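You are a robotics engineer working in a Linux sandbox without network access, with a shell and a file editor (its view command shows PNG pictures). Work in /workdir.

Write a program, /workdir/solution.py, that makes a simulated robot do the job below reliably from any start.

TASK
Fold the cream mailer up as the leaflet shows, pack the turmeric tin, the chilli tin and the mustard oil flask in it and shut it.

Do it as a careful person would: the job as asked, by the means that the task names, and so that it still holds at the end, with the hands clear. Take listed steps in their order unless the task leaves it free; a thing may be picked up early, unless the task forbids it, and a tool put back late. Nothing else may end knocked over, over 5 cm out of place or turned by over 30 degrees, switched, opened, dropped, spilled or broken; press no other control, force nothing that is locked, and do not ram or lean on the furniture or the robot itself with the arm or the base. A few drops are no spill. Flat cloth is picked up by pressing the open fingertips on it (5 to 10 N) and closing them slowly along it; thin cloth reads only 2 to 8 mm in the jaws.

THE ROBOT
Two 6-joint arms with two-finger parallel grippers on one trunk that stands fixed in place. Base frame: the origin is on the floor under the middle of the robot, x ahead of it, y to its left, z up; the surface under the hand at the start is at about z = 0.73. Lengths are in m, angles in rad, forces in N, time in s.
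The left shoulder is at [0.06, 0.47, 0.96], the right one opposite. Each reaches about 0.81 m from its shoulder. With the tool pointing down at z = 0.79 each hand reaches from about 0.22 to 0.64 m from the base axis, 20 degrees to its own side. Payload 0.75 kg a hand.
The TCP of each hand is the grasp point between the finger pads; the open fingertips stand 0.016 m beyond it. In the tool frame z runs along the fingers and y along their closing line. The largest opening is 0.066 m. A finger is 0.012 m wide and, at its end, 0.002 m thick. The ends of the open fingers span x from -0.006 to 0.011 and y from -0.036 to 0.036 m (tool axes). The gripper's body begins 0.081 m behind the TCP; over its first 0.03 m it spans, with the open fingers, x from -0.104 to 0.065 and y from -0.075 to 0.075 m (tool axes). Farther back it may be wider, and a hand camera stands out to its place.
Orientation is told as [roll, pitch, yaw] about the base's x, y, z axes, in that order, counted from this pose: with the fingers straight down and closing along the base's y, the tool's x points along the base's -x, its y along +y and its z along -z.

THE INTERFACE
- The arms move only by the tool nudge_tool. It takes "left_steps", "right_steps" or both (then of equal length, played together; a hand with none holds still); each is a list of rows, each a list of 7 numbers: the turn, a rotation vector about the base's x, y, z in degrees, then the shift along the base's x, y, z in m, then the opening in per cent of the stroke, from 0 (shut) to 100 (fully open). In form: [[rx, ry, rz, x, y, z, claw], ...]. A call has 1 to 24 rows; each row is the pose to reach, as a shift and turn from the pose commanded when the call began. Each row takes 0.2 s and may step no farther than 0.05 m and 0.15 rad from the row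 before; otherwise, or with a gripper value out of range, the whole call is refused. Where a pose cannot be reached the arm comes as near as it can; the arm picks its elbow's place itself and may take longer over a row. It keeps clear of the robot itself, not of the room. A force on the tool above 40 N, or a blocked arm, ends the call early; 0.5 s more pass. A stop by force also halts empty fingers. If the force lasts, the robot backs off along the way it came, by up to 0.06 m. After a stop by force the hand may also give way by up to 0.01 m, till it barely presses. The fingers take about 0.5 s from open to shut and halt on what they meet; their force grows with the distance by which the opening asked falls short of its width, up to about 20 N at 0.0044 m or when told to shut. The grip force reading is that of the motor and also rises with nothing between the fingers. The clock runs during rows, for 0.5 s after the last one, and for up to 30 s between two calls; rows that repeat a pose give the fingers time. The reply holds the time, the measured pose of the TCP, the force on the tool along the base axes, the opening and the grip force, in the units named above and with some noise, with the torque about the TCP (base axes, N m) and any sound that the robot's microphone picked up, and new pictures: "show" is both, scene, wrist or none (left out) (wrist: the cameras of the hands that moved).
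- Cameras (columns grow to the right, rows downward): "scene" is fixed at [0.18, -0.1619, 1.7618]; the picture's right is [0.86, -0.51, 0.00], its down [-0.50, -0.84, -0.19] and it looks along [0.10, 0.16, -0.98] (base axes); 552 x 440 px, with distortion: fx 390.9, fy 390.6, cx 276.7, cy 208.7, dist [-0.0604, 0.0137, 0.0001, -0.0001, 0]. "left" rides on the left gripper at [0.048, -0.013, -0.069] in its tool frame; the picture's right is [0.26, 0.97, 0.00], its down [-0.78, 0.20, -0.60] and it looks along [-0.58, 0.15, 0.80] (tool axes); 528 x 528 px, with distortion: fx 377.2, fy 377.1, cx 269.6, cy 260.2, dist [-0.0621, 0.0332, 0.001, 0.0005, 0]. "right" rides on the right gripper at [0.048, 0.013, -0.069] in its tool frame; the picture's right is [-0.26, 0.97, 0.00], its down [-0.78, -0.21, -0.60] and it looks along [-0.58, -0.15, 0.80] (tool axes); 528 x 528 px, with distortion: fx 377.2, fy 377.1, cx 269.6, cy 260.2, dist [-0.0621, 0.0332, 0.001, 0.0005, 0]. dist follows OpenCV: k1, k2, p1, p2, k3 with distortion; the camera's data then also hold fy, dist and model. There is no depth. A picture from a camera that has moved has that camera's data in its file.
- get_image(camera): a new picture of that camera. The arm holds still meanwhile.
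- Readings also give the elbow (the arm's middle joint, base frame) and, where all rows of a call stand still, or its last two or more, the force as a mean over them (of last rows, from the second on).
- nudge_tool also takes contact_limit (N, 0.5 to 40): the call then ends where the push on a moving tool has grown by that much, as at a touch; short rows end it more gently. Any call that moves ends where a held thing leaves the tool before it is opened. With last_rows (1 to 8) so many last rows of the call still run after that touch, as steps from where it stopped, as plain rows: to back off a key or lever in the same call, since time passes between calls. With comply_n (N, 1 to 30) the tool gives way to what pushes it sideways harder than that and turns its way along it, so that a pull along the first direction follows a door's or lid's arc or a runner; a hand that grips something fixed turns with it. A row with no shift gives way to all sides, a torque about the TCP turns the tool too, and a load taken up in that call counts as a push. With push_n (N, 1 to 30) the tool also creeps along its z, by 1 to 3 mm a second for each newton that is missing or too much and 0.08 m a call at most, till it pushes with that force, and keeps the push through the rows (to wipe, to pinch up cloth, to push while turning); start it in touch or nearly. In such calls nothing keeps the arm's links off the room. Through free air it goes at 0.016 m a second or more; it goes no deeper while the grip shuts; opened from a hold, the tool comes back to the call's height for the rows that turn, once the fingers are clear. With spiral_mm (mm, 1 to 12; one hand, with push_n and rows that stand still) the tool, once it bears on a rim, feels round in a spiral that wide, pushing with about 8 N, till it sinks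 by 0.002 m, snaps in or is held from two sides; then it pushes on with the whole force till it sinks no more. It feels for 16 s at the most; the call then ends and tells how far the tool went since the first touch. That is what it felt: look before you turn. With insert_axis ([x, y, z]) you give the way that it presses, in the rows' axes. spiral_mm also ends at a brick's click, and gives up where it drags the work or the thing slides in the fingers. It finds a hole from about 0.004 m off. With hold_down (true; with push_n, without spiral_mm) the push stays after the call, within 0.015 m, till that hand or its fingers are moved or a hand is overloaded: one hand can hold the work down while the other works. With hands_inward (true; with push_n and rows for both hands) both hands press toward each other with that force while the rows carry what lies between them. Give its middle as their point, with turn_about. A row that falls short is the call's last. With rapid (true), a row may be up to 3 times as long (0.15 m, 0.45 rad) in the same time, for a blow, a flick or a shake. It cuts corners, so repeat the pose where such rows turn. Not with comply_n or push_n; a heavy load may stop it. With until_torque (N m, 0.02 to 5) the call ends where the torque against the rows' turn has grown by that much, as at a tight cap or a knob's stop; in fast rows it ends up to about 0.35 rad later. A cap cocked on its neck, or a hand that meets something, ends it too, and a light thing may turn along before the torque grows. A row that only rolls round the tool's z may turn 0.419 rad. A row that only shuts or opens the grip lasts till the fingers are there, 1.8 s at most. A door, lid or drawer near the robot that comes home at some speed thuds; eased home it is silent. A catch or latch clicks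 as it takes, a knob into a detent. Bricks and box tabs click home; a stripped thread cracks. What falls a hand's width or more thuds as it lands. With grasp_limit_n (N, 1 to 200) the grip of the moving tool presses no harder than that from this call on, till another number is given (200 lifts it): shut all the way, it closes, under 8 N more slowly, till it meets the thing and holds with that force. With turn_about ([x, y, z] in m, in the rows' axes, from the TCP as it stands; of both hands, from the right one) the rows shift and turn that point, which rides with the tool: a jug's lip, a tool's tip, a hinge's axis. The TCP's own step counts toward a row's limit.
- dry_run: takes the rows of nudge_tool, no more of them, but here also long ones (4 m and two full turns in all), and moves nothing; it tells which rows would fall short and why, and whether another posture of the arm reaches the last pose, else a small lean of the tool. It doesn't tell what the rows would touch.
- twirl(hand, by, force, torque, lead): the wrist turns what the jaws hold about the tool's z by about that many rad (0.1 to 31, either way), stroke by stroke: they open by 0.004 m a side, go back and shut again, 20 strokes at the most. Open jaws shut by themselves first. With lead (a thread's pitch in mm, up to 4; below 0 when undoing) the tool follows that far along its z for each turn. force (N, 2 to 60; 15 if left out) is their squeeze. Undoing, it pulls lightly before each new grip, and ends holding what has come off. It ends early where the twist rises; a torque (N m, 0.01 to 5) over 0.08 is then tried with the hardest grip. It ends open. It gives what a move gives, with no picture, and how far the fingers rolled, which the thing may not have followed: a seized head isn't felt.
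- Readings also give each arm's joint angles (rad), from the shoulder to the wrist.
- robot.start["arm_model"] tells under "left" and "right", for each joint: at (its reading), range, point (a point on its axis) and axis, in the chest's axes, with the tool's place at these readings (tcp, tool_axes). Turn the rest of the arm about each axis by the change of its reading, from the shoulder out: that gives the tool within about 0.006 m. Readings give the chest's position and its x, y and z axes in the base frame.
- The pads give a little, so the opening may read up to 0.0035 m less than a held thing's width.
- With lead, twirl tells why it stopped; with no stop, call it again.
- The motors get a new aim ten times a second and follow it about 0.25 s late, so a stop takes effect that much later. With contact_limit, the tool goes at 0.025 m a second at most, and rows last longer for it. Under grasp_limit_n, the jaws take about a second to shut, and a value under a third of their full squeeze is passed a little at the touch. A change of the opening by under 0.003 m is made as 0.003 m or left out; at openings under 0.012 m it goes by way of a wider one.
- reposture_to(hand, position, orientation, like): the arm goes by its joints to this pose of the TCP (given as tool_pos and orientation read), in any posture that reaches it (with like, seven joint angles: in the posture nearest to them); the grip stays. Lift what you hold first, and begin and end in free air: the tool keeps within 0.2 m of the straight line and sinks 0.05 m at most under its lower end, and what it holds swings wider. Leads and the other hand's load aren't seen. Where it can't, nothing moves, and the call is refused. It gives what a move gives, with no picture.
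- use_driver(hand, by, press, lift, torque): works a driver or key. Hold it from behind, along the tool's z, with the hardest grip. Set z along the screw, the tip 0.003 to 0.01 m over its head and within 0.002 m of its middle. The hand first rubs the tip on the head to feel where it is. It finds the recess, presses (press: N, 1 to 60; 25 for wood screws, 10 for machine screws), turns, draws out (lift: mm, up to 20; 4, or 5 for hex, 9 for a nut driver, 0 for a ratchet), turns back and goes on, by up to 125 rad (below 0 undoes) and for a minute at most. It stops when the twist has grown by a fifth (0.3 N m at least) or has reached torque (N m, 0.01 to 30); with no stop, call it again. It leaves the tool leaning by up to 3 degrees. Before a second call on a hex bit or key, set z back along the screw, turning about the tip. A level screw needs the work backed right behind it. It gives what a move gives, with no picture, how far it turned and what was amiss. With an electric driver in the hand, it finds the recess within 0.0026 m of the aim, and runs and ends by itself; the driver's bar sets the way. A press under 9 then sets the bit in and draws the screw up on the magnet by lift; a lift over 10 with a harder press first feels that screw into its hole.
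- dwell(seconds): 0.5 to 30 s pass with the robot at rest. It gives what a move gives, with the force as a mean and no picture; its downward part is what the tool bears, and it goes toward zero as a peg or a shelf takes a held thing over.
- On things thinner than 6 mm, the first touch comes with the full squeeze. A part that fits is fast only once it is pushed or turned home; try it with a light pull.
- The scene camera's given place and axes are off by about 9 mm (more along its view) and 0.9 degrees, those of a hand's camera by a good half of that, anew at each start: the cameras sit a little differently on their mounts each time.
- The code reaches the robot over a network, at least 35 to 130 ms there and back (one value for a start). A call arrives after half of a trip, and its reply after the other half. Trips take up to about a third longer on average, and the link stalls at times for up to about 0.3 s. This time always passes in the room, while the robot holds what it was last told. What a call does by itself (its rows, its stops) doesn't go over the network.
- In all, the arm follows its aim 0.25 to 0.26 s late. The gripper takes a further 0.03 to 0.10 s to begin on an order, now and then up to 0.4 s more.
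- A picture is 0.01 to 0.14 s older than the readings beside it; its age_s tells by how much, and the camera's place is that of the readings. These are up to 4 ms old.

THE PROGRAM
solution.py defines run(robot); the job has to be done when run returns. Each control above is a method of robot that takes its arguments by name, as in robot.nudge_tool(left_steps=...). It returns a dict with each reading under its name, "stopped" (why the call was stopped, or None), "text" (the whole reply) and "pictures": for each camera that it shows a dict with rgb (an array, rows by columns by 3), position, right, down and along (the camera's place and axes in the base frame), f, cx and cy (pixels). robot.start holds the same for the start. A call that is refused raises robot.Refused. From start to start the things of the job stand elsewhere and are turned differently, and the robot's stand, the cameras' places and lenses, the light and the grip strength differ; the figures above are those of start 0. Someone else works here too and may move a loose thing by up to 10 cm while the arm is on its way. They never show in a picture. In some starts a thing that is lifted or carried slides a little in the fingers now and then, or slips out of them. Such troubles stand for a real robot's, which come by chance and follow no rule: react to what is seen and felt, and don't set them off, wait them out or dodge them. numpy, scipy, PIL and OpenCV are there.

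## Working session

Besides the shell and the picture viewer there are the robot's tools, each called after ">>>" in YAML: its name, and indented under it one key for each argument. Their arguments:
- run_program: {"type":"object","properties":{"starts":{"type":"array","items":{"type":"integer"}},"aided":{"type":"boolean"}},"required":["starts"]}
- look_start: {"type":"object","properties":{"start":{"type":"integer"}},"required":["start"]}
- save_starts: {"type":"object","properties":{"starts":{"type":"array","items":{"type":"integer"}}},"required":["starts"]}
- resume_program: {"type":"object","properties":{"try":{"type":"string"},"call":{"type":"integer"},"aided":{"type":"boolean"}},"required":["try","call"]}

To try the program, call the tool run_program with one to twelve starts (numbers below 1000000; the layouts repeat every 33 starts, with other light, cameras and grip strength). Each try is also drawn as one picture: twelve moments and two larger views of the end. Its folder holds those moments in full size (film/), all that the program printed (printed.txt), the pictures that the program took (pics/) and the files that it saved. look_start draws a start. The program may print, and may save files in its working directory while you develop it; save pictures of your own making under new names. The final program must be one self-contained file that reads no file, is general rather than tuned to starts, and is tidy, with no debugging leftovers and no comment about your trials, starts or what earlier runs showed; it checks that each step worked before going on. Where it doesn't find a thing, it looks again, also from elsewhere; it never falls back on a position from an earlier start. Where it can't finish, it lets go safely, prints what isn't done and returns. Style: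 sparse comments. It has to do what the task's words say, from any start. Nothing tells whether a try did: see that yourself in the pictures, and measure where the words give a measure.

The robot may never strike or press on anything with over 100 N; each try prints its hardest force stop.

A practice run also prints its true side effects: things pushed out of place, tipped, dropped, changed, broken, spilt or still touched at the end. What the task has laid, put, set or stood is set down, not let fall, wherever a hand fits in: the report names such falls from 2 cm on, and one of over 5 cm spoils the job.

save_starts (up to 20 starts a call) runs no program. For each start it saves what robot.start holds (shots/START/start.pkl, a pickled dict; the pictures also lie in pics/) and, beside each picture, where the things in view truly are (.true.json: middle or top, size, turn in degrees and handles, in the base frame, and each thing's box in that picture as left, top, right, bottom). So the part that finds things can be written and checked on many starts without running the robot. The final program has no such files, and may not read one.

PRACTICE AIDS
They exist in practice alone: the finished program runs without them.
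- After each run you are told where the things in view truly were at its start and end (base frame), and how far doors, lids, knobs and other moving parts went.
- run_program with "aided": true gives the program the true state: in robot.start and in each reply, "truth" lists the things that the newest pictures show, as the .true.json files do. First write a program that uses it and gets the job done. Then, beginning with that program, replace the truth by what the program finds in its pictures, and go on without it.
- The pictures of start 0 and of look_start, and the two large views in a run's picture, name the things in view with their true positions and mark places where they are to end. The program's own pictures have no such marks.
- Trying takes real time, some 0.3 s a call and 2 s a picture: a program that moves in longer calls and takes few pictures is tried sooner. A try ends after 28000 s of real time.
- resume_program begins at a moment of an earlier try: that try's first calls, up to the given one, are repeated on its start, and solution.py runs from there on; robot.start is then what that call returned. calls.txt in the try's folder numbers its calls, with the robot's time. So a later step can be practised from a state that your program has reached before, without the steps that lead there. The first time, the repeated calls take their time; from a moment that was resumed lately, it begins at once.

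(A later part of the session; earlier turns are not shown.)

```bash
cd /workdir; cat dev/f_steps.py dev/g_lid.py
```

```text
# ---------------------------------------------------------------- folding

UP = vec(0, 0, 1)
WORK = vec(335, -20, 0)
REST = (0, 170, 198), (7, -60, 90)
Rim = namedtuple('Rim', 'hinge way radius normal slant finger lift down')


class Folder:
    def __init__(self, bot, box):
        self.bot, self.box, self.pose = bot, box, box.pose

    def go(self, speed=150, settle=0, **paths):
        """Swing each hand to the first pose of its path, and go on straight through the others."""
        paths = {h: p if isinstance(p, list) else [p] for h, p in paths.items()}
        self.bot.move(speed, settle, **{h: self.bot.swing(h, p[0]) + p[1:] for h, p in paths.items()})

    def rest(self):
        poses = {h: self.pose(h, *REST, STROKE) for h in HANDS}
        self.go(settle=1, **poses)
        for h in HANDS:
            if not self.bot.arms[h].anchored:
                self.bot.anchor(h, poses[h])

    def holder(self, hand, x, y, slant, press):
        """Poses of the shut fingertips over, and on, the place where they hold the blank down."""
        def held(above=0, brace=(0, 0, 0)):
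            return self.pose(hand, (x, y, 2 + above), slant, push=(0, 0, 0) if above else vec(*brace) - press * UP)
        return held

    def on_rim(self, hand, rim, fold, lip=0, out=0, push=0, down=0):
        """An open finger's inner face against a flap's free edge, its tip lip below that edge."""
        along, across = rim.way * cos(fold) + UP * sin(fold), UP * cos(fold) - rim.way * sin(fold)
        inward = rim.way * (rim.normal @ rim.way) - rim.normal - along * (rim.normal @ rim.way)
        return self.pose(hand, rim.hinge + along * rim.radius + rim.normal * out - UP * lip, rim.slant, STROKE, rim.finger,
                         push * inward - down * UP + (rim.lift * across if fold else 0))

    def bite(self, hand, rim, held, push, lip, top):
        """Raise a flap that lies flat, or nearly, by friction on its edge."""
        bot, other = self.bot, OTHER[hand]

        def edge(*args, **more):
            return self.on_rim(hand, rim, *args, **more)

        def braced(force):
            return held(0, .7 * force * rim.normal * [1, -1, 1])

        bot.move(80, **{hand: [edge(0, -6, 7), edge(0, 0, 6, down=rim.down)], other: held()})
        ramp = np.linspace(0, push, 2 + int(push / 3))
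        bot.move(30, 1, **{hand: [edge(0, push=f, down=rim.down) for f in ramp], other: [braced(f) for f in ramp]})
        folds = np.linspace(60 * lip / rim.radius, top, 2 + int(top / 14))
        easing = push * np.clip((62 - folds) / 25, 0, 1)
        bot.move(60 + rim.radius / 2, **{hand: [edge(a, lip - 1, push=f) for a, f in zip(folds, easing)],
                                         other: [braced(f) for f in easing]})

    def let_go(self, hand, rim, held, fold):
        """Draw the finger off the raised edge, and round it down to the board."""
        path = [self.on_rim(hand, rim, a, 0, 13) for a in np.linspace(fold - 3, 8, 3)]
        self.bot.move(130, **{hand: path, OTHER[hand]: held()})

    def shift_blank(self):
        """Slide the flat blank away from the robot, to make room for the hand at its front edge."""
        held = {h: self.holder(h, 15, 112, (0, -30, 90), 8) for h in HANDS}
        self.go(**{h: [held[h](60), held[h](12)] for h in HANDS})
        self.bot.move(60, 1, **{h: held[h]() for h in HANDS})
        self.box.place = vec(WORK[0], self.box.place[1], 0)
        self.bot.move(30, 2, **{h: held[h]() for h in HANDS})
        self.bot.move(100, **{h: [held[h](10), held[h](80)] for h in HANDS})

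    def fold_front(self, hand):
        bot, other = self.bot, OTHER[hand]
        rim = Rim(vec(-51, 20, 0), vec(-1, 0, 0), 52.1, vec(-1, 0, 0), (2, 0, 90), 1, 3, 3)
        held = self.holder(other, 25, 30, (0, -36, 90), 20)

        def face(fold, gap, push=0):
            across = vec(sin(fold), 0, cos(fold))
            return self.pose(hand, vec(-51 - 42 * cos(fold), 42, 1 + 42 * sin(fold)) - across, rim.slant, gap, 1, push * across)

        self.go(**{hand: self.on_rim(hand, rim, 0, -45, 7), other: [held(60), held(12)]})
        if self.box.folds['front'] < 8:
            self.bite(hand, rim, held, 9, 0, 33)
            self.let_go(hand, rim, held, 33)
        self.bite(hand, rim, held, 6.5, 8, 75)
        arc = (92, 50), (110, 40), (125, 30), (138, 30), (148, 30)
        bot.move(70, **{hand: [face(a, gap, 4) for a, gap in arc], other: [held(0, (-3.5 * sin(a), 0, -3)) for a, _ in arc]})
        bot.wait(10)
        bot.move(100, **{hand: [face(a, 30) for a in (125, 100, 75)] + [self.pose(hand, (-66, 42, 85), rim.slant, 30, 1)],
                         other: [held()] * 3 + [held(40)]})

    def about(self, pose, hinge, axis, angle):
        o, R = self.box.point(*hinge), turn(rz(self.box.place[2]) @ axis * angle)
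        return pose._replace(p=o + R @ (pose.p - o), R=R @ pose.R)

    def on_flap(self, hand):
        return self.holder(hand, -12, 154, (0, -31, 90), 18)

    def crease_back(self, hand):
        """Crease the back wall by tilting the base up by the front wall. Laid flat again, the base keeps the lid raised."""
        bot, other, front = self.bot, OTHER[hand], self.box.folds['front']
        on_wall, on_flap = self.holder(other, 86, 78, (-11, -30, 55), 12), self.on_flap(other)

        def grip(gap, back=0):
            tip = vec(-51 - 30 * cos(front), 48 + back, 31 + back)
            return self.about(self.pose(hand, tip, (0, -36, 90), gap), (tip[0], 0, 31), vec(0, 1, 0), front - 90)

        def tilted(angle):
            return self.about(grip(0), (51, 0, 1), vec(0, 1, 0), angle)

        self.go(**{hand: [grip(30, 60), grip(30, 25), grip(30)]})
        bot.move(40, 1, **{hand: grip(0)})
        if self.box.place[0] > WORK[0]:
            self.box.place = vec(WORK[0], self.box.place[1], 0)
            bot.move(60, 1, **{hand: grip(0)})
        self.go(**{other: [on_wall(70), on_wall(10), on_wall()]})
        bot.move(130, **{hand: [tilted(a) for a in np.linspace(0, 60, 5)[1:]]})
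        bot.wait(3)
        bot.move(150, **{hand: [tilted(a) for a in (45, 30, 15, 0, 0, 0)],
                         other: [on_wall(), on_wall(20), on_wall(60), on_flap(65), on_flap(8), on_flap()]})
        bot.move(150, **{hand: [grip(30), grip(30), grip(30, 60)]})

    def fold_back(self, hand):
        """Take the raised lid by its wing, get behind it and fold the back wall well over."""
        bot, other = self.bot, OTHER[hand]
        on_flap = self.on_flap(other)

        def behind(fold, r, y, back, push=0):
            across = vec(-sin(fold), 0, cos(fold))
            return self.pose(hand, vec(51 + r * cos(fold), y, 1 + r * sin(fold)) - 2 * across, (-back, -22, 90), push=push * across)

        if self.box.folds['back'] < 15:
            self.crease_back(hand)
        else:
            self.go(**{other: [on_flap(80), on_flap(30), on_flap()]})
        side = (-19, -34, 105)
        self.go(**{hand: [self.pose(hand, (60, 165, 95), (-10, -30, 100)), self.pose(hand, (186, 150, 70), side),
                          self.pose(hand, (185, 91, 20), side)]})
        bot.move(100, **{hand: [self.pose(hand, tip, (-20, lean, spin)) for *tip, lean, spin in (
            (178, 97, 35, -32, 105), (160, 100, 68, -28, 105), (134, 100, 93, -26, 105), (103, 98, 110, -24, 100),
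            (67, 95, 119, -22, 95))]})
        arc = [(94, 128, 90, 20), (101, 128, 50, 20), (108, 122, 0, 18), (118, 100, -35, 18), (128, 62, -45, 18), (136, 45, -45, 14)]
        bot.move(130, **{hand: [behind(*a) for a in arc]})
        bot.move(50, **{hand: behind(147, 42, -45, 10, 4)})
        bot.wait(10)
        bot.move(150, **{hand: [behind(*a) for a in arc[:2:-1]] + [behind(85, 130, 20, 22), behind(83, 215, 40, 15)]})
        bot.move(150, **{hand: self.pose(hand, (30, 140, 225), (0, -25, 90)), other: on_flap(60)})

    def on_base(self, hand):
        return self.holder(hand, -28, 41, (0, -14, 90), 11)

    def hold_base(self, hand):
        held = self.on_base(hand)
        return [held(110), held(50), held(10), held()]

    def fold_ear(self, hand, wall):
        """Push an ear round its crease and squeeze it against its wall, from where it springs back to square."""
        if wall == 'back':
            way, slant, z, clear, wall_x = 1, (0, -59, -90), 32, vec(0, 55, 45), 54
            arc = (61, 121, 64), (32, 114, 64), (21, 91, 64), (26, 74, 64), (32, 66, 58), (46, 66, 9)
        else:
            way, slant, z, clear, wall_x = -1, (3, -12, 90), 27, vec(0, 10, 50), 52.5
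            arc = (61, 120, 30), (38, 118, 40), (21, 97, 52), (21, 76, 52), (26, 62, 46), (38.5, 58, 14)

        def behind(x, y, gap, away=0):
            return self.pose(hand, vec(way * x, y, z) + away * clear, slant, gap, -1)

        start = (arc[0][0] + 17, *arc[0][1:])
        return ([behind(*start, 1), behind(*start)], [behind(*a) for a in arc],
                [behind(x, y, wall_x - x) for x, y, _ in arc[:1:-1]] + [behind(22, 108, 40), behind(22, 108, 40, 1)])

    def fold_ears(self, hand, walls):
        bot, other = self.bot, OTHER[hand]
        holding = {other: self.hold_base(other)}
        for wall in walls:
            to, on, off = self.fold_ear(hand, wall)
            turning = [self.pose(hand, (10, 170, 130), (0, -25, -90), 64)] if wall == 'back' else []
            self.go(170, **{hand: turning + to}, **holding)
            holding = {}
            bot.move(90, **{hand: on})
            bot.wait(2)
            bot.move(120, **{hand: off})
        self.go(200, **{hand: self.pose(hand, (0, 170, 140), (0, -25, -90 if wall == 'back' else 90), STROKE),
                        other: self.on_base(other)(110)})

    def raise_side(self, hand):
        bot, other = self.bot, OTHER[hand]
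        rim = Rim(vec(-24, 91, 0), vec(0, 1, 0), 107.4, vec(0, 1, 0), (0, -2, -180), -1, 1, 3)
        held = self.on_base(other)
        self.go(200, **{hand: [self.on_rim(hand, rim, 0, -110, 7), self.on_rim(hand, rim, 0, -40, 7)], other: self.hold_base(other)})
        if self.box.folds[f'{hand} outer'] < 5:
            self.bite(hand, rim, held, 5, 6, 28)
            self.let_go(hand, rim, held, 28)
        self.bite(hand, rim, held, 2, 10, 74)

        def outer(y, z, gap):
            return self.pose(hand, (-24, y, z), rim.slant, gap, -1)

        def on_crease(fold):
            return outer(92.5 + 52 * cos(fold), 52 * sin(fold) - 1, 4)

        bot.move(90, **{hand: [outer(121, 72, 22), outer(119, 47, 17)]})
        bot.move(40, 1, **{hand: on_crease(65)})
        bot.move(70, **{hand: [on_crease(a) for a in (45, 25, 8)]})
        bot.move(110, **{hand: [on_crease(25), on_crease(42), outer(152, 60, 30), outer(160, 110, 40)]})
        bot.move(150, **{hand: outer(190, 150, STROKE), other: held(110)})

    def roll_side(self, hand):
        bot, other = self.bot, OTHER[hand]

        def inner(y, z, gap=STROKE, lean=-8, push=0):
            return self.pose(hand, (-22, y, z), (0, lean, -180), gap, 1, (0, 0, -push))

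        self.go(200, **{hand: [inner(186, 115), inner(184, 55)], other: self.hold_base(other)})
        bot.move(110, **{hand: [inner(145, 60), inner(110, 72), inner(90, 78)]})
        bot.move(80, **{hand: [inner(72, 76), inner(56, 66), inner(47, 54, 60), inner(46, 40, 49, -7, 2)]})
        bot.move(60, **{hand: [inner(52, 25, 41, -4, 3), inner(61, 14, 32, -2, 3)]})
        bot.move(40, 1, **{hand: inner(68, 8, 25, 0, 2)})
        bot.heard = ''
        bot.move(30, 2, **{hand: inner(88.5, 8, 0, 0)})
        for push in (18, 24, 27, 30, 30, 30):
            if 'click' not in bot.heard:
                bot.move(30, 4, **{hand: inner(88.5, 7, 0, 0, push)})
        bot.move(60, **{hand: [inner(88.5, 8, 0, 0), inner(76, 9, 25, 0), inner(76, 9, 25, 0)]})
        bot.move(150, **{hand: inner(76, 110, 25, 0), other: self.on_base(other)(110)})


# ---------------------------------------------------------------- packing and shutting

LID = vec(52, 0, 53)
ACROSS = vec(0, 1, 0)
HOVER = 80


def hand_balls(hand, pose):
    """Balls (x, y, z, radius) that fill the hand; the first two are the fingertips."""
    balls = [(3.5, f * (pose.gap / 2 + y), z, r) for y, z, r in ((1, 12, 5), (4, -3, 10), (8, -22, 16), (12, -48, 23)) for f in (1, -1)]
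    balls += [(0, y, -82, 27) for y in (-52, -20, 20, 52)] + [(46, -13 * SIDE[hand], -78, 22), (-85, 0, -112, 30), (-50, 0, -118, 22)]
    balls = np.array(balls + [(0, 0, z, 40) for z in (-125, -165, -205)])
    return np.c_[pose.p + balls[:, :3] @ pose.R.T, balls[:, 3]]


class Room:
    """What a hand has to keep clear of: the mailer, the other items, the robot's stand and the leaflet."""

    def __init__(self, box, spots, back):
        shape = Shape(box)
        middles = np.array([outline.mean(0) for outline in shape.outlines()])[EDGE_PANEL]
        card = np.r_[shape.points[::2], (shape.points + middles)[::3] / 2]
        self.balls = np.r_[np.c_[card, np.ones(len(card))], np.reshape(
            [(*(spot.centre + along * vec(cos(spot.yaw), sin(spot.yaw))), BOARD_Z + 10, 22)
             for item, spot in spots.items() for along in ((-15, 15) if item is FLASK else (0,))], (-1, 4))]
        self.back = back

    def clearance(self, balls):
        x, z, r = balls[:, 0], balls[:, 2], balls[:, 3]
        apart = np.linalg.norm(balls[:, None, :3] - self.balls[:, :3], axis=2) - self.balls[:, 3]
        stand = np.hypot(np.maximum(x - 180, 0), np.maximum(z - 830, 0))
        leaflet = (self.back - x) * sin(61) + (z - BOARD_Z) * cos(61)
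        return (np.minimum(apart.min(1), np.minimum(stand, leaflet)) - r).min()


Grasp = namedtuple('Grasp', 'azimuth tilt via lift')


class Packer(Folder):
    def over(self, point, azimuth, tilt, gap, above=0):
        return at(vec(*point[:2], BOARD_Z + 10 + above), lean(azimuth, tilt, azimuth + 180), gap)

    def route(self, item, spot, grasp, gap, above):
        """Poses from over the item to beside the mailer, while the hand turns square to that."""
        side = SIDE[item.hand]
        points = np.array([spot.centre, *(self.box.point(x, y * side, 0)[:2] for x, y in (*grasp.via, (-15, 225)))])
        reached = np.cumsum(np.r_[0, np.linalg.norm(np.diff(points, axis=0), axis=1) + 1])
        count = 2 + int(max(reached[-1] / 30, abs(grasp.azimuth) / 15))
        return [self.over([np.interp(u * reached[-1], reached, p) for p in points.T], grasp.azimuth * (1 - u) + self.box.place[2] * u,
                          grasp.tilt * (1 - u) + min(grasp.tilt, 18) * u, gap, above) for u in np.linspace(0, 1, count)]

    def plan(self, item, spot, room):
        """The grasp and the route that leave most room, with little turn and lean of the hand."""
        hand, side, arm = item.hand, SIDE[item.hand], self.bot.arms[item.hand]

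        def room_for(poses):
            if any(arm.solve(p.p + 6 * unit(p.p - shoulder(hand)), p.R) is None for p in poses):
                return -1000
            return min(room.clearance(hand_balls(hand, p)) for p in poses)

        bearing = np.arctan2(*(spot.centre - shoulder(hand)[:2])[::-1]) / D
        turns = (side * (spot.yaw - bearing)) % 180 + vec(0, 180) if item is FLASK else np.arange(15, 200, 15)
        options = []
        for azimuth, tilt in itertools.product(bearing + side * turns, (12, 18, 24, 30, 4)):
            free = room_for([self.over(spot.centre, azimuth, tilt, STROKE, above) for above in (0, 30, HOVER)])
            options.append((min(free, 14) - abs(tilt - 12) / 3 - abs(azimuth) / 40, azimuth, tilt))
        x = self.box.local(hand, vec(*spot.centre, 0))[0]
        plans = []
        for merit, azimuth, tilt in sorted(options)[-5:]:
            for via, lift in itertools.product(((), ((x, 260),), ((x, 300), (0, 300))), (35, 70)):
                grasp = Grasp(azimuth, tilt, via, lift)
                free = min(room_for(self.route(item, spot, grasp, STROKE, HOVER)), room_for(self.route(item, spot, grasp, item.width, lift)))
                plans.append((merit + min(free, 20) - len(via) - lift / 20, grasp))
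        merit, grasp = max(plans, key=lambda p: p[0])
        if merit < -20:
            raise Trouble(f'there is no room to take the {item.name}')
        return grasp

    def slot(self, item, tilt, gap, above=0, push=0):
        low = 2 + 10 + item.width / 2 * abs(sin(item.roll))
        pose = self.pose(item.hand, (0, item.slot, low + above), (tilt, 0, -180), gap, push=(0, 0, -push))
        return self.about(pose, (0, item.slot * SIDE[item.hand], low + above), vec(1, 0, 0), item.roll * SIDE[item.hand])

    def take(self, item, spot, room):
        """Go down on the item, looking at it on the way, and shut the fingers on it."""
        bot, hand = self.bot, item.hand
        grasp = self.plan(item, spot, room)
        self.go(**{hand: self.route(item, spot, grasp, STROKE, HOVER)[::-1]})
        for above in (HOVER, 35):
            bot.move(80, 1, **{hand: self.over(spot.centre, grasp.azimuth, grasp.tilt, STROKE, above)})
            seen = find_items(bot.look(hand), np.c_[spot.centre - 150, spot.centre + 150]).get(item)
            turned = 0 if seen is None else (seen.yaw - spot.yaw + 90) % 180 - 90
            if seen is None or np.linalg.norm(seen.centre - spot.centre) > 15 or abs(turned) > 12:
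                bot.move(120, **{hand: self.route(item, spot, grasp, STROKE, HOVER)})
                raise Trouble(f'the {item.name} is not where it was')
            spot, grasp = seen, grasp._replace(azimuth=grasp.azimuth + turned)
        bot.move(50, 1, **{hand: [self.over(spot.centre, grasp.azimuth, grasp.tilt, STROKE, above) for above in (30, 0)]})
        bot.move(50, 2, **{hand: self.over(spot.centre, grasp.azimuth, grasp.tilt, 0)})
        if abs(bot.arms[hand].gap - item.width + 1.5) > 4:
            bot.move(50, 1, **{hand: self.over(spot.centre, grasp.azimuth, grasp.tilt, STROKE)})
            bot.move(120, **{hand: self.route(item, spot, grasp, STROKE, HOVER)})
            raise Trouble(f'the {item.name} is not in the fingers')
        return spot, grasp

    def pack(self, item, spot, room):
        bot, hand = self.bot, item.hand
        spot, grasp = self.take(item, spot, room)
        tilt = min(max(grasp.tilt, 12), 18)
        beside = self.pose(hand, (-15, 160, 76), (tilt, 0, -180))
        bot.move(90, holding=True, **{hand: self.route(item, spot, grasp, 0, grasp.lift) + [beside, self.slot(item, tilt, 0, 62)]})
        bot.move(50, 2, holding=True, **{hand: [self.slot(item, tilt, 0, 10), self.slot(item, tilt, 0, 0, 3)]})
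        gap = item.width + 5
        bot.move(40, 2, **{hand: self.slot(item, tilt, gap)})
        bot.move(100, **{hand: [self.slot(item, tilt, gap, 90), self.pose(hand, (-25, 190, 150), (tilt, -10, -180), gap)]})

    def on_side(self, hand):
        """Poses that bring both open fingertips down on a side wall."""
        return [self.pose(hand, (-23, 86 + above / 2, 55 + above), (0, -46, 90), 38, push=(0, 0, 0 if above else -15))
                for above in (70, 12, 0)]

    def on_front(self, hand, gap, above=0, push=0):
        """Astride the front wall; the open hand stands forward, clear of the tuck flap."""
        return self.pose(hand, (-51.4 - max(gap / 2 - 6, 0), 10 + .3 * above, 24 + above), (0, -17, 90), gap, push=(0, 0, -push))

    def hold_front(self, hand, push=10):
        self.go(**{hand: [self.on_front(hand, STROKE, above) for above in (110, 45, 0)]})
        self.bot.move(50, 1, **{hand: [self.on_front(hand, gap) for gap in (12, 0, 0)] + [self.on_front(hand, 0, push=push)]})

    def leave_front(self, hand):
        self.bot.move(60, **{hand: [self.on_front(hand, gap) for gap in (0, 14, 14, STROKE)]})
        self.bot.move(150, **{hand: self.on_front(hand, STROKE, 110)})

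    def move_tray(self, hand):
        """Slide the tray by its front wall to where both hands reach it well."""
        self.hold_front(hand, 0)
        self.box.place = WORK.copy()
        self.bot.move(50, 2, **{hand: self.on_front(hand, 0)})
        self.leave_front(hand)

    def fold_tuck(self, hand):
        """Pinch the tuck flap from the side and roll it over."""
        bot, other = self.bot, OTHER[hand]

        def grip(fold, gap, back=0):
            pose = self.pose(hand, LID + (0, 52 + back, 118 + .58 * back), (0, -60, 90), gap)
            return self.about(pose, LID + 100 * UP, ACROSS, -fold)

        self.go(**{hand: [grip(0, 40, 70), grip(0, 40)], other: self.on_side(other)})
        bot.move(40, 1, **{hand: grip(0, 0)})
        bot.move(100, **{hand: [grip(a, 0) for a in np.linspace(0, 130, 10)[1:]]})
        bot.wait(6)
        bot.move(120, **{hand: [grip(a, 0) for a in (110, 90, 76)] + [grip(76, 30)] * 2 + [grip(76, 30, 70)]})
        self.go(200, **{hand: [grip(40, 30, 90), grip(0, 30, 90)], other: self.on_side(other)[::-1]})

    def fold_wing(self, hand):
        bot, other = self.bot, OTHER[hand]

        def behind(x, y, gap, away=0):
            return self.pose(hand, vec(x, y, 95) + away * vec(0, 55, 35), (0, -59, -90), gap, -1)

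        arc = (62, 113, 64), (33, 107, 64), (22, 86, 64), (27, 69, 64), (33, 61, 58), (46, 61, 9)
        self.hold_front(other)
        self.go(200, **{hand: [behind(75, 113, 64, 1), behind(75, 113, 64)]})
        bot.move(80, **{hand: [behind(*a) for a in arc]})
        bot.wait(2)
        bot.move(120, **{hand: [behind(x, y, 55 - x) for x, y, _ in arc[:1:-1]] + [behind(22, 103, 40), behind(22, 103, 40, 1)]})
        self.leave_front(other)

    def on_lid(self, hand, fold, r, tilt, gap=STROKE, above=0, push=0):
        """The rear fingertip on the lid, r from its crease."""
        tip = LID + ry(-fold) @ vec(1 + above, 20, r)
        return self.pose(hand, tip, (tilt, -10, -90), gap, 1, (0, 0, -push))

    def astride(self, hand, fold, tuck):
        """One fingertip on the lid and the other on the tuck flap, which they hold at its angle."""
        line = ry(-fold) @ (vec(1, 0, 68) - vec(0, 0, 100) - ry(-tuck) @ vec(1, 0, 28))
        return self.on_lid(hand, fold, 68, np.arctan2(line[2], line[0]) / D, np.linalg.norm(line))

    def shut(self, hand):
        bot, other = self.bot, OTHER[hand]
        self.go(**{hand: [self.on_lid(hand, 0, 180, 0, above=7), self.on_lid(hand, 0, 76, 0, above=7)],
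                   other: self.on_side(other)})
        bot.move(50, **{hand: [self.on_lid(hand, a, 76, 0) for a in (0, 12, 24)]})
        bot.move(50, **{hand: [self.on_lid(hand, a, r, 0) for a, r in ((36, 74), (46, 71))]})
        bot.move(100, **{other: self.on_side(other)[::-1]})
        bot.move(50, **{hand: self.on_lid(hand, 54, 68, 0)})
        bot.move(40, 1, **{hand: [self.astride(hand, *a) for a in ((54, 75), (55, 95), (56, 112))]})
        bot.move(40, 1, **{hand: [self.astride(hand, *a) for a in ((62, 112), (69, 110))]})
        bot.move(60, **{hand: [self.on_lid(hand, 71, 68, 14, 50), self.on_lid(hand, 74, 68, 0)]})
        bot.move(40, 2, **{hand: [self.on_lid(hand, 82, 68, 0), self.on_lid(hand, 90, 68, 0, push=5)]})
        bot.move(40, 3, **{hand: self.on_lid(hand, 90, 68, 0, push=14)})
        bot.move(80, **{hand: [self.on_lid(hand, 90, 68, 0), self.on_lid(hand, 90, 68, 0, above=90)]})
```

```bash
cd /workdir; cat dev/h_main.py dev/z_dev.py dev/mock.py dev/lib.py; cat /tmp/m1.py; ls /tmp/*.py
```

```text
# ---------------------------------------------------------------- the job

Step = namedtuple('Step', 'name action hoped')
TRIES = 5


class Job(Packer):
    """Looks at the mailer, does the first step that is still open, and looks again."""

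    def __init__(self, bot, box):
        super().__init__(bot, box)
        self.bounds = (180, box.place[0] + 290), (box.place[1] - 520, box.place[1] + 520)
        self.spots, self.clicked, self.tries = {}, set(), Counter()

    def note_items(self, views):
        for view in views:
            self.spots.update(find_items(view, self.bounds))

    def survey(self, hoped):
        for _ in range(3):
            self.rest()
            views, before = [self.bot.look(camera) for camera in (*HANDS, 'scene')], self.box.place
            share = fit_box(views, self.box, hoped)
            if share > .9 and np.linalg.norm((self.box.place - before) * [1, 1, 3]) < 25:
                break
        else:
            raise Trouble('the mailer is not seen clearly')
        for hand in HANDS:
            wall = dict.fromkeys((f'{hand} {part}' for part in ('outer', 'top', 'inner', 'front ear', 'back ear')), 89.7)
            if hand in self.clicked and self.side_folds(hand)[0] > 82 and self.side_folds(hand)[1] > 155:
                self.box.folds.update(wall)
                self.box.locked.update(wall)
        if self.box.folds['lid'] < 30 and self.box.folds['tuck'] < 30:
            self.spots = {}
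        self.note_items(views[::-1])

    def side_folds(self, hand):
        folds = self.box.folds
        return folds[f'{hand} outer'], folds[f'{hand} top'] + folds[f'{hand} inner']

    def packed(self, item):
        return item in self.spots and (np.abs(self.box.local('left', vec(*self.spots[item].centre, 0))[:2]) < [32, 66]).all()

    def search(self, item):
        """Look for the item from one place after another."""
        bot = self.bot
        for hand in (item.hand, OTHER[item.hand]):
            for x, y, azimuth in ((60, 300, 0), (180, 260, -20), (0, 400, 20), (-40, 230, -20)):
                if item in self.spots:
                    return
                side = SIDE[hand]
                pose = looking_at(bot.arms[hand], self.box.point(x, y * side, 0), lean(azimuth * side, 35, azimuth * side), 330)
                if bot.arms[hand].solve(pose.p, pose.R) is not None:
                    self.go(settle=1, **{hand: pose})
                    self.note_items([bot.look('scene'), bot.look(hand)])
            self.rest()
        if item not in self.spots:
            raise Trouble(f'the {item.name} was not found')

    def fetch(self, item):
        self.search(item)
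        if not self.packed(item):
            others = {other: spot for other, spot in self.spots.items() if other is not item}
            self.pack(item, self.spots[item], Room(self.box, others, self.bounds[0][1]))

    def roll(self, hand):
        self.roll_side(hand)
        if 'click' in self.bot.heard:
            self.clicked.add(hand)

    def forming_step(self):
        folds, place = self.box.folds, self.box.place
        if not self.box.locked:
            if folds['front'] < 8 and place[0] < WORK[0] - 7:
                return Step('shift the blank', self.shift_blank, {})
            if folds['front'] < 78 and folds['left front ear'] < 45:
                return Step('fold the front wall', lambda: self.fold_front('right'), {'front': 87})
            if folds['back'] < 74 and folds['left back ear'] < 45:
                return Step('fold the back wall', lambda: self.fold_back('right'), {'back': 85})
        loose = [hand for hand in ('right', 'left') if f'{hand} outer' not in self.box.locked]
        for hand in loose:
            walls = [wall for wall in ('front', 'back') if folds[f'{hand} {wall} ear'] < 68]
            if walls and folds[f'{hand} outer'] < 15:
                return Step(f'fold the {hand} ears', lambda: self.fold_ears(hand, walls), {f'{hand} {wall} ear': 90 for wall in walls})
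        for hand in loose[::-1]:
            if folds[f'{hand} outer'] < 15:
                return Step(f'raise the {hand} side', lambda: self.raise_side(hand), {f'{hand} outer': 27, f'{hand} top': 38})
        for hand in loose:
            return Step(f'roll the {hand} side', lambda: self.roll(hand), {f'{hand} {part}': 90 for part in ('outer', 'top', 'inner')})
        return None

    def closing_step(self):
        folds = self.box.folds
        if folds['lid'] > 85:
            return None
        if folds['lid'] < 30:
            if np.linalg.norm((self.box.place - WORK) * [1, 1, 4]) > 24:
                return Step('move the tray', lambda: self.move_tray('right'), {})
            for item in ITEMS:
                if not self.packed(item):
                    return Step(f'pack the {item.name}', lambda: self.fetch(item), {})
            if folds['tuck'] < 58:
                return Step('fold the tuck flap', lambda: self.fold_tuck('right'), {'tuck': 76})
            for hand in ('right', 'left'):
                if folds[f'{hand} wing'] < 83:
                    return Step(f'fold the {hand} wing', lambda: self.fold_wing(hand), {f'{hand} wing': 93})
        return Step('shut the lid', lambda: self.shut('left'), {'lid': 90})

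    def withdraw(self):
        """Open the hands where they are, and raise them."""
        bot = self.bot
        for rise, speed in ((0, 60), (110, 60)):
            poses = {h: bot.aimed(h) for h in HANDS}
            try:
                bot.move(speed, 2, **{h: Pose(p.p + UP * min(rise, max(BOARD_Z + 230 - p.p[2], 0)), p.R,
                                              min(STROKE, bot.arms[h].gap + 12)) for h, p in poses.items()})
            except Trouble as trouble:
                print(trouble)

    def attempt(self, step):
        self.tries[step.name] += 1
        if self.tries[step.name] > TRIES:
            raise Trouble(f'could not {step.name}')
        try:
            step.action()
        except Trouble as trouble:
            print(f'{step.name}: {trouble}')
            self.withdraw()
        self.survey(step.hoped)

    def work(self):
        while step := self.forming_step() or self.closing_step():
            self.attempt(step)


def run(robot):
    bot = Robot(robot)
    try:
        job = Job(bot, Box(calibrate(bot)))
        job.survey({})
        job.work()
        print('The mailer is folded, packed and shut.')
    except Trouble as trouble:
        print(f'Not done: {trouble}.')


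# ================================================================ development only
import pickle, os, sys, time, traceback
np.set_printoptions(precision=2, suppress=True, linewidth=170)
class Proxy:
    def __init__(s, robot): s._r = robot; s.start = robot.start; s.Refused = robot.Refused; s.n = 0; s.truth = {}; s.log = []
    def __getattr__(s, name):
        f = getattr(s._r, name)
        def call(**kw):
            r = f(**kw); s.n += 1
            for t in r.get('truth') or []: s.truth[t['name'].replace('cream mailer ', '')] = dict(t, n=s.n)
            odd = [l for l in r['text'].split('\n') if not re.match(r'(left_|right_|chest|t:|left joints|right joints|taken)', l)]
            if odd: print('  NOTE', s.n, name, odd)
            return r
        return call
def angles(bot, cams=('scene',), tag=''):
    p = bot.robot; n0 = p.n
    for c in cams: snap(bot, c)
    T = {k: v for k, v in p.truth.items() if v['n'] > n0}
    short = lambda k: ''.join(w[0] for w in k.split()).upper()
    print(tag, f'[{p.n}]', 'box', *([T['cream mailer'][k] for k in ('centre', 'yaw', 'tilt')] if 'cream mailer' in T else []), {short(k): v['now'] for k, v in sorted(T.items()) if 'now' in v and abs(v['now']) > .5})
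def snap(bot, cam):
    return bot.look(cam)
_look = Robot.look
def _logged_look(self, camera):
    v = _look(self, camera)
    if isinstance(self.robot, Proxy):
        os.makedirs('views', exist_ok=True)
        pickle.dump(dict(cam=camera, rgb=v.rgb, K=v.K, dist=v.dist, pose=v.pose, hands={h: (*a.pose(), a.gap) for h, a in self.arms.items()}, q={h: a.q for h, a in self.arms.items()},
                         truth={k: t for k, t in self.robot.truth.items() if t['n'] == self.robot.n}), open(f'views/{self.robot.n:03d}_{camera}.pkl', 'wb'))
    return v
Robot.look = _logged_look
def checkpoint(bot, name, **extra):
    r = bot.robot; bot.robot = None; rep = bot.reply; bot.reply = None
    state = {k: v for k, v in bot.__dict__.items() if k != 'arms'}; state['arms'] = {h: dict(a.__dict__, command=tuple(a.command[:2])) for h, a in bot.arms.items()}
    pickle.dump((state, extra, r.n), open(f'ck_{name}.pkl', 'wb')); bot.robot = r; bot.reply = rep
    print('checkpoint', name, 'at call', r.n)
def restore(robot, path):
    state, extra, n = pickle.load(open(path, 'rb'))
    bot = Robot.__new__(Robot); bot.__dict__.update(state); bot.robot = Proxy(robot); bot.robot.n = n; bot.reply = robot.start
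    for h, d in list(bot.arms.items()):
        a = Arm.__new__(Arm); a.__dict__.update(dict(goal=d.get('aim'), push=np.zeros(3), finger=0, load=np.zeros(6), anchored=True)); a.__dict__.update(d); bot.arms[h] = a; a.command = Pose(*a.command[:2], a.claw)
    return bot, extra
def tip(bot, h, f=0):
    a = bot.arms[h]; p, R = a.pose(); return p + R @ tip_point(a.gap, f)
_take = Robot.take
def _logged_take(self, reply):
    _take(self, reply)
    with open('joints.pkl', 'ab') as f:
        pickle.dump({h: (a.q, None if a.command is None else inverse(h, *a.command[:2]), a.goal, a.force, reply[h + '_ft_torque'], a.gap, reply[h + '_grip_force']) for h, a in self.arms.items()}, f)
Robot.take = _logged_take
def where(bot, box, h, f=0): return box.local(h, tip(bot, h, f * SIDE[h])).round(1)
def true_box(bot, cams=('scene',)):
    angles(bot, cams); t = bot.robot.truth['cream mailer']; return vec(1000 * t['centre'][0], 1000 * t['centre'][1], (t['yaw'] + 180) % 180 - 90)
TRACE = dict(cams=None, box=None)
def _trace(bot, what):
    if TRACE['cams'] is None: return
    box = TRACE['box']; fr = sys._getframe(2)
    if fr.f_code.co_name == 'go': fr = fr.f_back
    print(f"{fr.f_code.co_name[:10]} t{bot.reply['t']:.0f}", *[f"{h[0].upper()} {box.local(h, tip(bot, h, round(a.finger))).round(0).astype(int).tolist()} g{a.gap:.0f} F{a.force.round(0).astype(int).tolist()}".replace(', ', ',') for h, a in bot.arms.items()], end=' ')
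    angles(bot, TRACE['cams']) if TRACE['cams'] and fr.f_code.co_name != 'rest' else print(f'[{bot.robot.n}]')
_move, _wait = Robot.move, Robot.wait
def _m(self, *a, **k):
    try: _move(self, *a, **k)
    finally: _trace(self, 'move')
def _w(self, *a, **k): _wait(self, *a, **k); _trace(self, 'wait')
Robot.move, Robot.wait = _m, _w
def rest_look(F, name=None):
    F.rest(); angles(F.bot, ('left', 'right', 'scene'), 'REST')
    if name: checkpoint(F.bot, name, place=F.box.place, folds=F.box.folds)
def resume(robot, path, cams=('scene',)):
    bot, ex = restore(robot, '/workdir/runs/' + path); box = Box(ex['place']); box.folds.update(ex.get('folds', {}))
    TRACE.update(cams=cams, box=box); return Packer(bot, box)
# offline dry run (exec after lib.py and geo.py)
START = pickle.load(open('/workdir/shots/0/start.pkl', 'rb'))
class Mock(Robot):
    def __init__(s, box, start=None):
        class R: start = START
        Robot.__init__(s, R); s.box = box; s.log = []; s.t = 0; s.n = 0; s.items = []
        for h in HANDS:
            p = start[h] if start else parked(h); a = s.arms[h]; a.goal = a.q = a.solve(*p[:2]); a.claw = p.gap; a.command = p; a.anchored = True
            a.order = s.spy(a)
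    def spy(s, a):
        def order(q, row):
            if np.abs(q - a.goal).max() > .3: print('  JUMP', s.n, a.hand, (q - a.goal).round(2))
            out = Arm.order(a, q, row); a.q = q; a.gap = row.gap; s.pending.setdefault(a.hand, []).append(row); return out
        return order
    def move(s, *a, **k):
        s.pending = {}; s.n += 1; fr = sys._getframe(1); fr = fr.f_back if fr.f_code.co_name == 'go' else fr
        Robot.move(s, *a, **k)
        for i in range(len(next(iter(s.pending.values())))):
            s.log.append((s.n, {h: s.pending[h][i] if h in s.pending else s.aimed(h) for h in HANDS}, s.box.place.copy(), dict(s.box.folds), fr.f_code.co_name))
    def play(s, orders, holding):
        orders = s.short_steps(orders)
        for h in orders[0]: s.arms[h].command = orders[-1][h]
        s.t += .65 + .2 * len(orders)
    def wait(s, t): s.t += t + .1
    def report(s, limit=5, every=1, skip=()):
        for n, grp in itertools.groupby(s.log, lambda e: e[0]):
            grp = list(grp); worst = {}; q5 = 9; q6 = 0
            for k, (_, poses, place, folds, tag) in enumerate(grp):
                if k % every and k != len(grp) - 1: continue
                b = Box(place); b.folds = folds; BP = box_pieces(b) + s.items; flat = {k for k, f in b.frames().items() if f[1][2, 2] > .999}
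                HP = {h: named(h, hand_pieces(h, p)) for h, p in poses.items()}; out = clear(HP['left'], HP['right'], limit + 8)
                for h in HP:
                    out += clear(HP[h], BP + [PLATE], limit) + [x for x in [(p.V[:, 2].min() - BOARD_Z, p.name, 'board') for p in HP[h][2:]] if x[0] < limit]
                    q = inverse(h, *poses[h][:2]); q5 = min(q5, q[4]); q6 = max(q6, abs(q[5]))
                for d, a, c in out:
                    if a[2:3] == 'f' and (c in flat or c in skip): continue
                    if d < worst.get((a, c), (99,))[0]: worst[a, c] = d, k
            txt = '; '.join(f'{d:.0f} {a}/{c}@{k}' for (a, c), (d, k) in sorted(worst.items(), key=lambda e: e[1]))
            if txt or q5 < .3 or q6 > 2.9: print(n, tag, f'({len(grp)}) q5 {q5:.2f} q6 {q6:.2f}', txt)
        print('time', round(s.t, 1), 'calls', s.n); s.log = []
    def picture(s, entry, **kw):
        _, poses, place, folds, _ = entry; b = Box(place); b.folds = folds
        return draw(box_pieces(b) + s.items + sum((hand_pieces(h, p) for h, p in poses.items()), []), b.point(0, 0, 60), **kw)
_reach = Arm.reach
def _loud(a, pose):
    if a.solve(*pose[:2]) is None: print('  LEANED', a.hand, (pose.p + pose.R @ tip_point(0, 0)).round(0), inverse(a.hand, *pose[:2]))
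    return _reach(a, pose)
Arm.reach = _loud
import sys, glob, pickle
src = ''.join(open(f).read() for f in sorted(glob.glob('/workdir/dev/[a-h]_*.py')))
exec(src)
np.set_printoptions(precision=2, suppress=True, linewidth=170)
def load_view(f):
    d = pickle.load(open(f, 'rb'))
    v = View(dict(rgb=d['rgb'], f=d['K'][0, 0], fy=d['K'][1, 1], cx=d['K'][0, 2], cy=d['K'][1, 2], dist=d['dist']), d['pose'])
    v.d = d; v.hand = None if d['cam'] == 'scene' else Pose(*d['hands'][d['cam']])
    return v
for f in ('lib','geo','mock'): exec(open(f'/workdir/dev/{f}.py').read())
TRAY=dict(FW=89,BW=89,LFE=90,RFE=90,LBE=90,RBE=90,LOW=90,LWT=90,LIW=90,ROW=90,RWT=90,RIW=90)
pl=eval(sys.argv[1])
box=mk(pl); F=Job(Mock(box),box); B=F.bot
def do(name,f,skip=(),**after):
    try: f()
    except Trouble as t: print('TROUBLE',t)
    for k,v in after.items(): box.folds[SHORT[k]]=v
    F.rest(); print('==',name); B.report(6,2,skip)
do('rest',lambda:0)
if pl[0]<328: do('shift',F.shift_blank)
do('front',lambda:F.fold_front('right'),('front',),FW=87)
do('back',lambda:F.fold_back('right'),('front','lid','back'),BW=85)
for h in ('right','left'): H=h[0].upper(); do('ears',lambda:F.fold_ears(h,('front','back')),(h+' front ear',h+' back ear'),**{H+'FE':90,H+'BE':92})
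for h in HANDS: H=h[0].upper(); do('raise',lambda:F.raise_side(h),(),**{H+'OW':27,H+'WT':38})
for h in ('right','left'): H=h[0].upper(); do('roll',lambda:F.roll_side(h),(h+' outer',h+' inner',h+' top',h+' front ear'),**{H+'OW':90,H+'WT':90,H+'IW':90})
do('tray',lambda:F.move_tray('right'),('front',))
do('tuck',lambda:F.fold_tuck('right'),('tuck','left top','left outer','left inner'),TF=76)
for h in ('right','left'): H=h[0].upper(); do('wing',lambda:F.fold_wing(h),(h+' wing','front','lid'),**{H+'LW':93})
do('shut',lambda:F.shut('left'),('lid','tuck','right top','right outer','right inner'),L=90)
/tmp/g.py
/tmp/i1.py
/tmp/i2.py
/tmp/i3.py
/tmp/j.py
/tmp/k.py
/tmp/lv.py
/tmp/m1.py
/tmp/p1.py
/tmp/p10.py
/tmp/p11.py
/tmp/p2.py
/tmp/p3.py
/tmp/p4.py
/tmp/p5.py
/tmp/p6.py
/tmp/p7.py
/tmp/p8.py
/tmp/p9.py
/tmp/s1.py
/tmp/s2.py
/tmp/t.py
/tmp/v1.py
/tmp/v2.py
/tmp/v3.py
/tmp/v4.py
/tmp/v5.py
/tmp/v6.py
/tmp/v7.py
/tmp/v8.py
/tmp/v9.py
/tmp/z1.py
```

```bash
cd /workdir; for p in "(398,-120,0)" "(298,-70,0)"; do echo "#### $p"; timeout 280 python3 /tmp/m1.py "$p" 2>&1 | grep -E "TROUBLE|LEANED|JUMP|==|Error|q5 0\.[0-2]|q5 -|plate" | cut -c1-200 | head -50 ; done; cat dev/geo.py | head -80
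```

```text
#### (398,-120,0)
== rest
== front
== back
== ears
  JUMP 38 left [-0.09  0.04  0.05  0.28 -0.1  -0.32]
  JUMP 38 left [-0.08  0.06  0.02  0.33 -0.02 -0.37]
  JUMP 38 left [-0.08  0.09 -0.01  0.29  0.06 -0.33]
== ears
== raise
== raise
== roll
== roll
== tray
  JUMP 111 right [-0.05  0.02 -0.1  -0.26  0.01  0.37]
  JUMP 111 right [-0.04  0.04 -0.1  -0.21  0.06  0.33]
== tuck
== wing
== wing
== shut
#### (298,-70,0)
== rest
== shift
== front
8 bite (5) q5 0.48 q6 2.71 4 R:rail/plate@4
11 let_go (3) q5 0.48 q6 2.72 1 R:rail/plate@2
12 bite (2) q5 0.48 q6 2.71 3 R:rail/plate@0
== back
  JUMP 34 right [-0.11  0.1  -0.01  0.26  0.   -0.32]
== ears
  JUMP 42 left [-0.1   0.05  0.03  0.3  -0.07 -0.34]
  JUMP 42 left [-0.09  0.08  0.    0.31  0.01 -0.36]
== ears
== raise
== raise
== roll
== roll
== tray
  JUMP 115 right [-0.05  0.02 -0.1  -0.26  0.01  0.37]
  JUMP 115 right [-0.04  0.04 -0.1  -0.21  0.06  0.33]
== tuck
== wing
== wing
== shut
# offline clearance model (exec after lib.py)
from scipy.spatial import ConvexHull
import itertools
def boxpts(x, y, z): return np.array(list(itertools.product(x, y, z)), float)
def cyl(r, z0, z1, c=(0, 0)): return np.array([(c[0] + r * cos(a), c[1] + r * sin(a), z) for a in range(0, 360, 45) for z in (z0, z1)])
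class Piece:
    def __init__(s, name, V, step=4.):
        s.name = name; h = ConvexHull(V); s.V = V[h.vertices]; s.eq = np.unique(h.equations.round(4), axis=0); s.tri = V[h.simplices]
        P = []
        for t in s.tri:
            for a, b in ((0, 1), (1, 2), (2, 0)):
                n = max(2, int(np.linalg.norm(t[a] - t[b]) / step)); P.append(np.linspace(t[a], t[b], n))
        s.P = np.unique(np.concatenate(P).round(2), axis=0)
    def at(s, p, R):
        o = Piece.__new__(Piece); o.name = s.name; o.V = s.V @ R.T + p; o.P = s.P @ R.T + p; o.tri = s.tri @ R.T + p
        n = s.eq[:, :3] @ R.T; o.eq = np.c_[n, s.eq[:, 3] - n @ p]; o.c = o.V.mean(0); o.r = np.linalg.norm(o.V - o.c, axis=1).max(); return o
def finger_pts(f):
    return np.r_[boxpts((-1.5, 8.5), (0, 1.8), (15.5,)), boxpts((-24, 30), (2, 23), (-42,)), boxpts((-20, 20), (4, 24), (-68,))] * [1, f, 1]
FING = {f: Piece('f%+d' % f, finger_pts(f), 2.5) for f in (1, -1)}
RAIL = Piece('rail', np.r_[boxpts((-20, 20), (-72, 72), (-68,)), boxpts((-30, 30), (-72, 72), (-97,))])
CAM = {h: Piece('cam', boxpts((20, 66), (-SIDE[h] * 13 - 12, -SIDE[h] * 13 + 12), (-90, -66))) for h in HANDS}
D405 = Piece('d405', np.r_[boxpts((-110,), (-22, 22), (-115,)), boxpts((-102,), (-22, 22), (-92,)), boxpts((-70,), (-22, 22), (-137,)), boxpts((-30,), (-18, 18), (-130, -110))])
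WR = Piece('wrist', cyl(38, -225, -95))
FORE_P = Piece('fore', cyl(30, 0, 300), 10)
def hand_pieces(h, pose, fore=True):
    p, R, gap = pose[:3]
    out = [FING[f].at(p + R[:, 1] * f * gap / 2, R) for f in (1, -1)] + [x.at(p, R) for x in (RAIL, CAM[h], D405, WR)]
    q = inverse(h, p, R)
    if fore and q is not None:
        Bm = rz(-SIDE[h] * q[0] / D) @ ry((q[1] + q[2]) / D); out.append(FORE_P.at(p - R[:, 2] * WRIST - Bm[:, 2] * 300, Bm))
    return out
def pdist(a, b):
    d = np.linalg.norm(a.c - b.c) - a.r - b.r
    if d > 40: return d
    return min((a.P @ b.eq[:, :3].T + b.eq[:, 3]).max(1).min(), (b.P @ a.eq[:, :3].T + a.eq[:, 3]).max(1).min())
def clear(A, B, limit=None):
    r = sorted((round(float(pdist(a, b)), 1), a.name, b.name) for a in A for b in B)
    return r[0] if limit is None else [x for x in r if x[0] < limit]
PARTS = PANELS
PANEL_P = {k: Piece(k, np.array([(x, y, z) for x, y in v.outline for z in (.25, 1.75)]), 3) for k, v in PANELS.items()}
SHORT = {'FW': 'front', 'BW': 'back', 'L': 'lid', 'TF': 'tuck'}
for _h in HANDS:
    for _a, _b in dict(FE='front ear', BE='back ear', OW='outer', WT='top', IW='inner', LW='wing').items(): SHORT[_h[0].upper() + _a] = _h + ' ' + _b
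def mk(place, **ang):
    b = Box(place)
    for k, v in ang.items(): b.folds[SHORT[k]] = v
    return b
def box_pieces(box): return [PANEL_P[k].at(*f) for k, f in box.frames().items()]
BOARD = Piece('board', boxpts((0, 900), (-600, 600), (700, BOARD_Z)), 300).at(np.zeros(3), np.eye(3))
PLATE = Piece('plate', boxpts((-100, 180), (-560, 560), (810, 830)), 8).at(np.zeros(3), np.eye(3))
def draw(pieces, centre, az=-150, el=30, size=420, scale=1.1):
    Rv = (rz(az) @ ry(-el)); fwd = -Rv[:, 0]; right = Rv[:, 1]; up = Rv[:, 2]
    zb = np.full((size, size), 1e9); im = np.full((size, size, 3), 235, np.uint8)
    for pc in pieces:
        col = vec(235, 215, 160) if pc.name in PARTS else vec(110, 110, 130) if pc.name != 'item' else vec(220, 80, 60)
        for t in pc.tri:
            X = t - centre; uv = np.c_[size / 2 + X @ right * scale, size / 2 - X @ up * scale]; d = X @ fwd
            n = unit(np.cross(t[1] - t[0], t[2] - t[0])); A = np.c_[uv, np.ones(3)]
            if abs(np.linalg.det(A)) < 1e-3: continue
            m = np.zeros((size, size), np.uint8); cv2.fillConvexPoly(m, np.round(uv * 16).astype(np.int32), 1, shift=4)
            i, j = np.nonzero(m); k = np.linalg.solve(A, d); z = np.clip(k[0] * j + k[1] * i + k[2], d.min(), d.max()); ok = z < zb[i, j]
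            zb[i[ok], j[ok]] = z[ok]; im[i[ok], j[ok]] = col * (.45 + .55 * abs(n @ unit(vec(.3, .5, .8))))
    return im
def show(ims, cols=3):
    while len(ims) % cols: ims.append(np.zeros_like(ims[0]))
    cv2.imwrite('/tmp/a.png', np.vstack([np.hstack(ims[i:i + cols]) for i in range(0, len(ims), cols)])[..., ::-1])
def reach(h, pose):
    q = inverse(h, *pose[:2]); return q is not None and bool((q > Q_LOW + .03).all() and (q < Q_HIGH - .03).all() and q[2] > .36)

def named(h, ps):
    for p in ps: p.name = h[0].upper() + ':' + p.name
    return ps
def check(box, limit=6, tag='', **hands):
    HP = {h: named(h, hand_pieces(h, p)) for h, p in hands.items()}; BP = box_pieces(box); out = []
    for h in HP:
        out += clear(HP[h], BP + [PLATE], limit)
        z = [(round(p.V[:, 2].min() - BOARD_Z, 1), p.name, 'board') for p in HP[h][2:]]; out += [x for x in z if x[0] < limit]
        if not reach(h, hands[h]): out.append((-99, h, 'UNREACH'))
    if len(HP) == 2: out += clear(HP['left'], HP['right'], limit + 10)
    qs = ' '.join(h[0].upper() + str(inverse(h, *p[:2])[2:].round(1)) if inverse(h, *p[:2]) is not None else '-' for h, p in hands.items())
```

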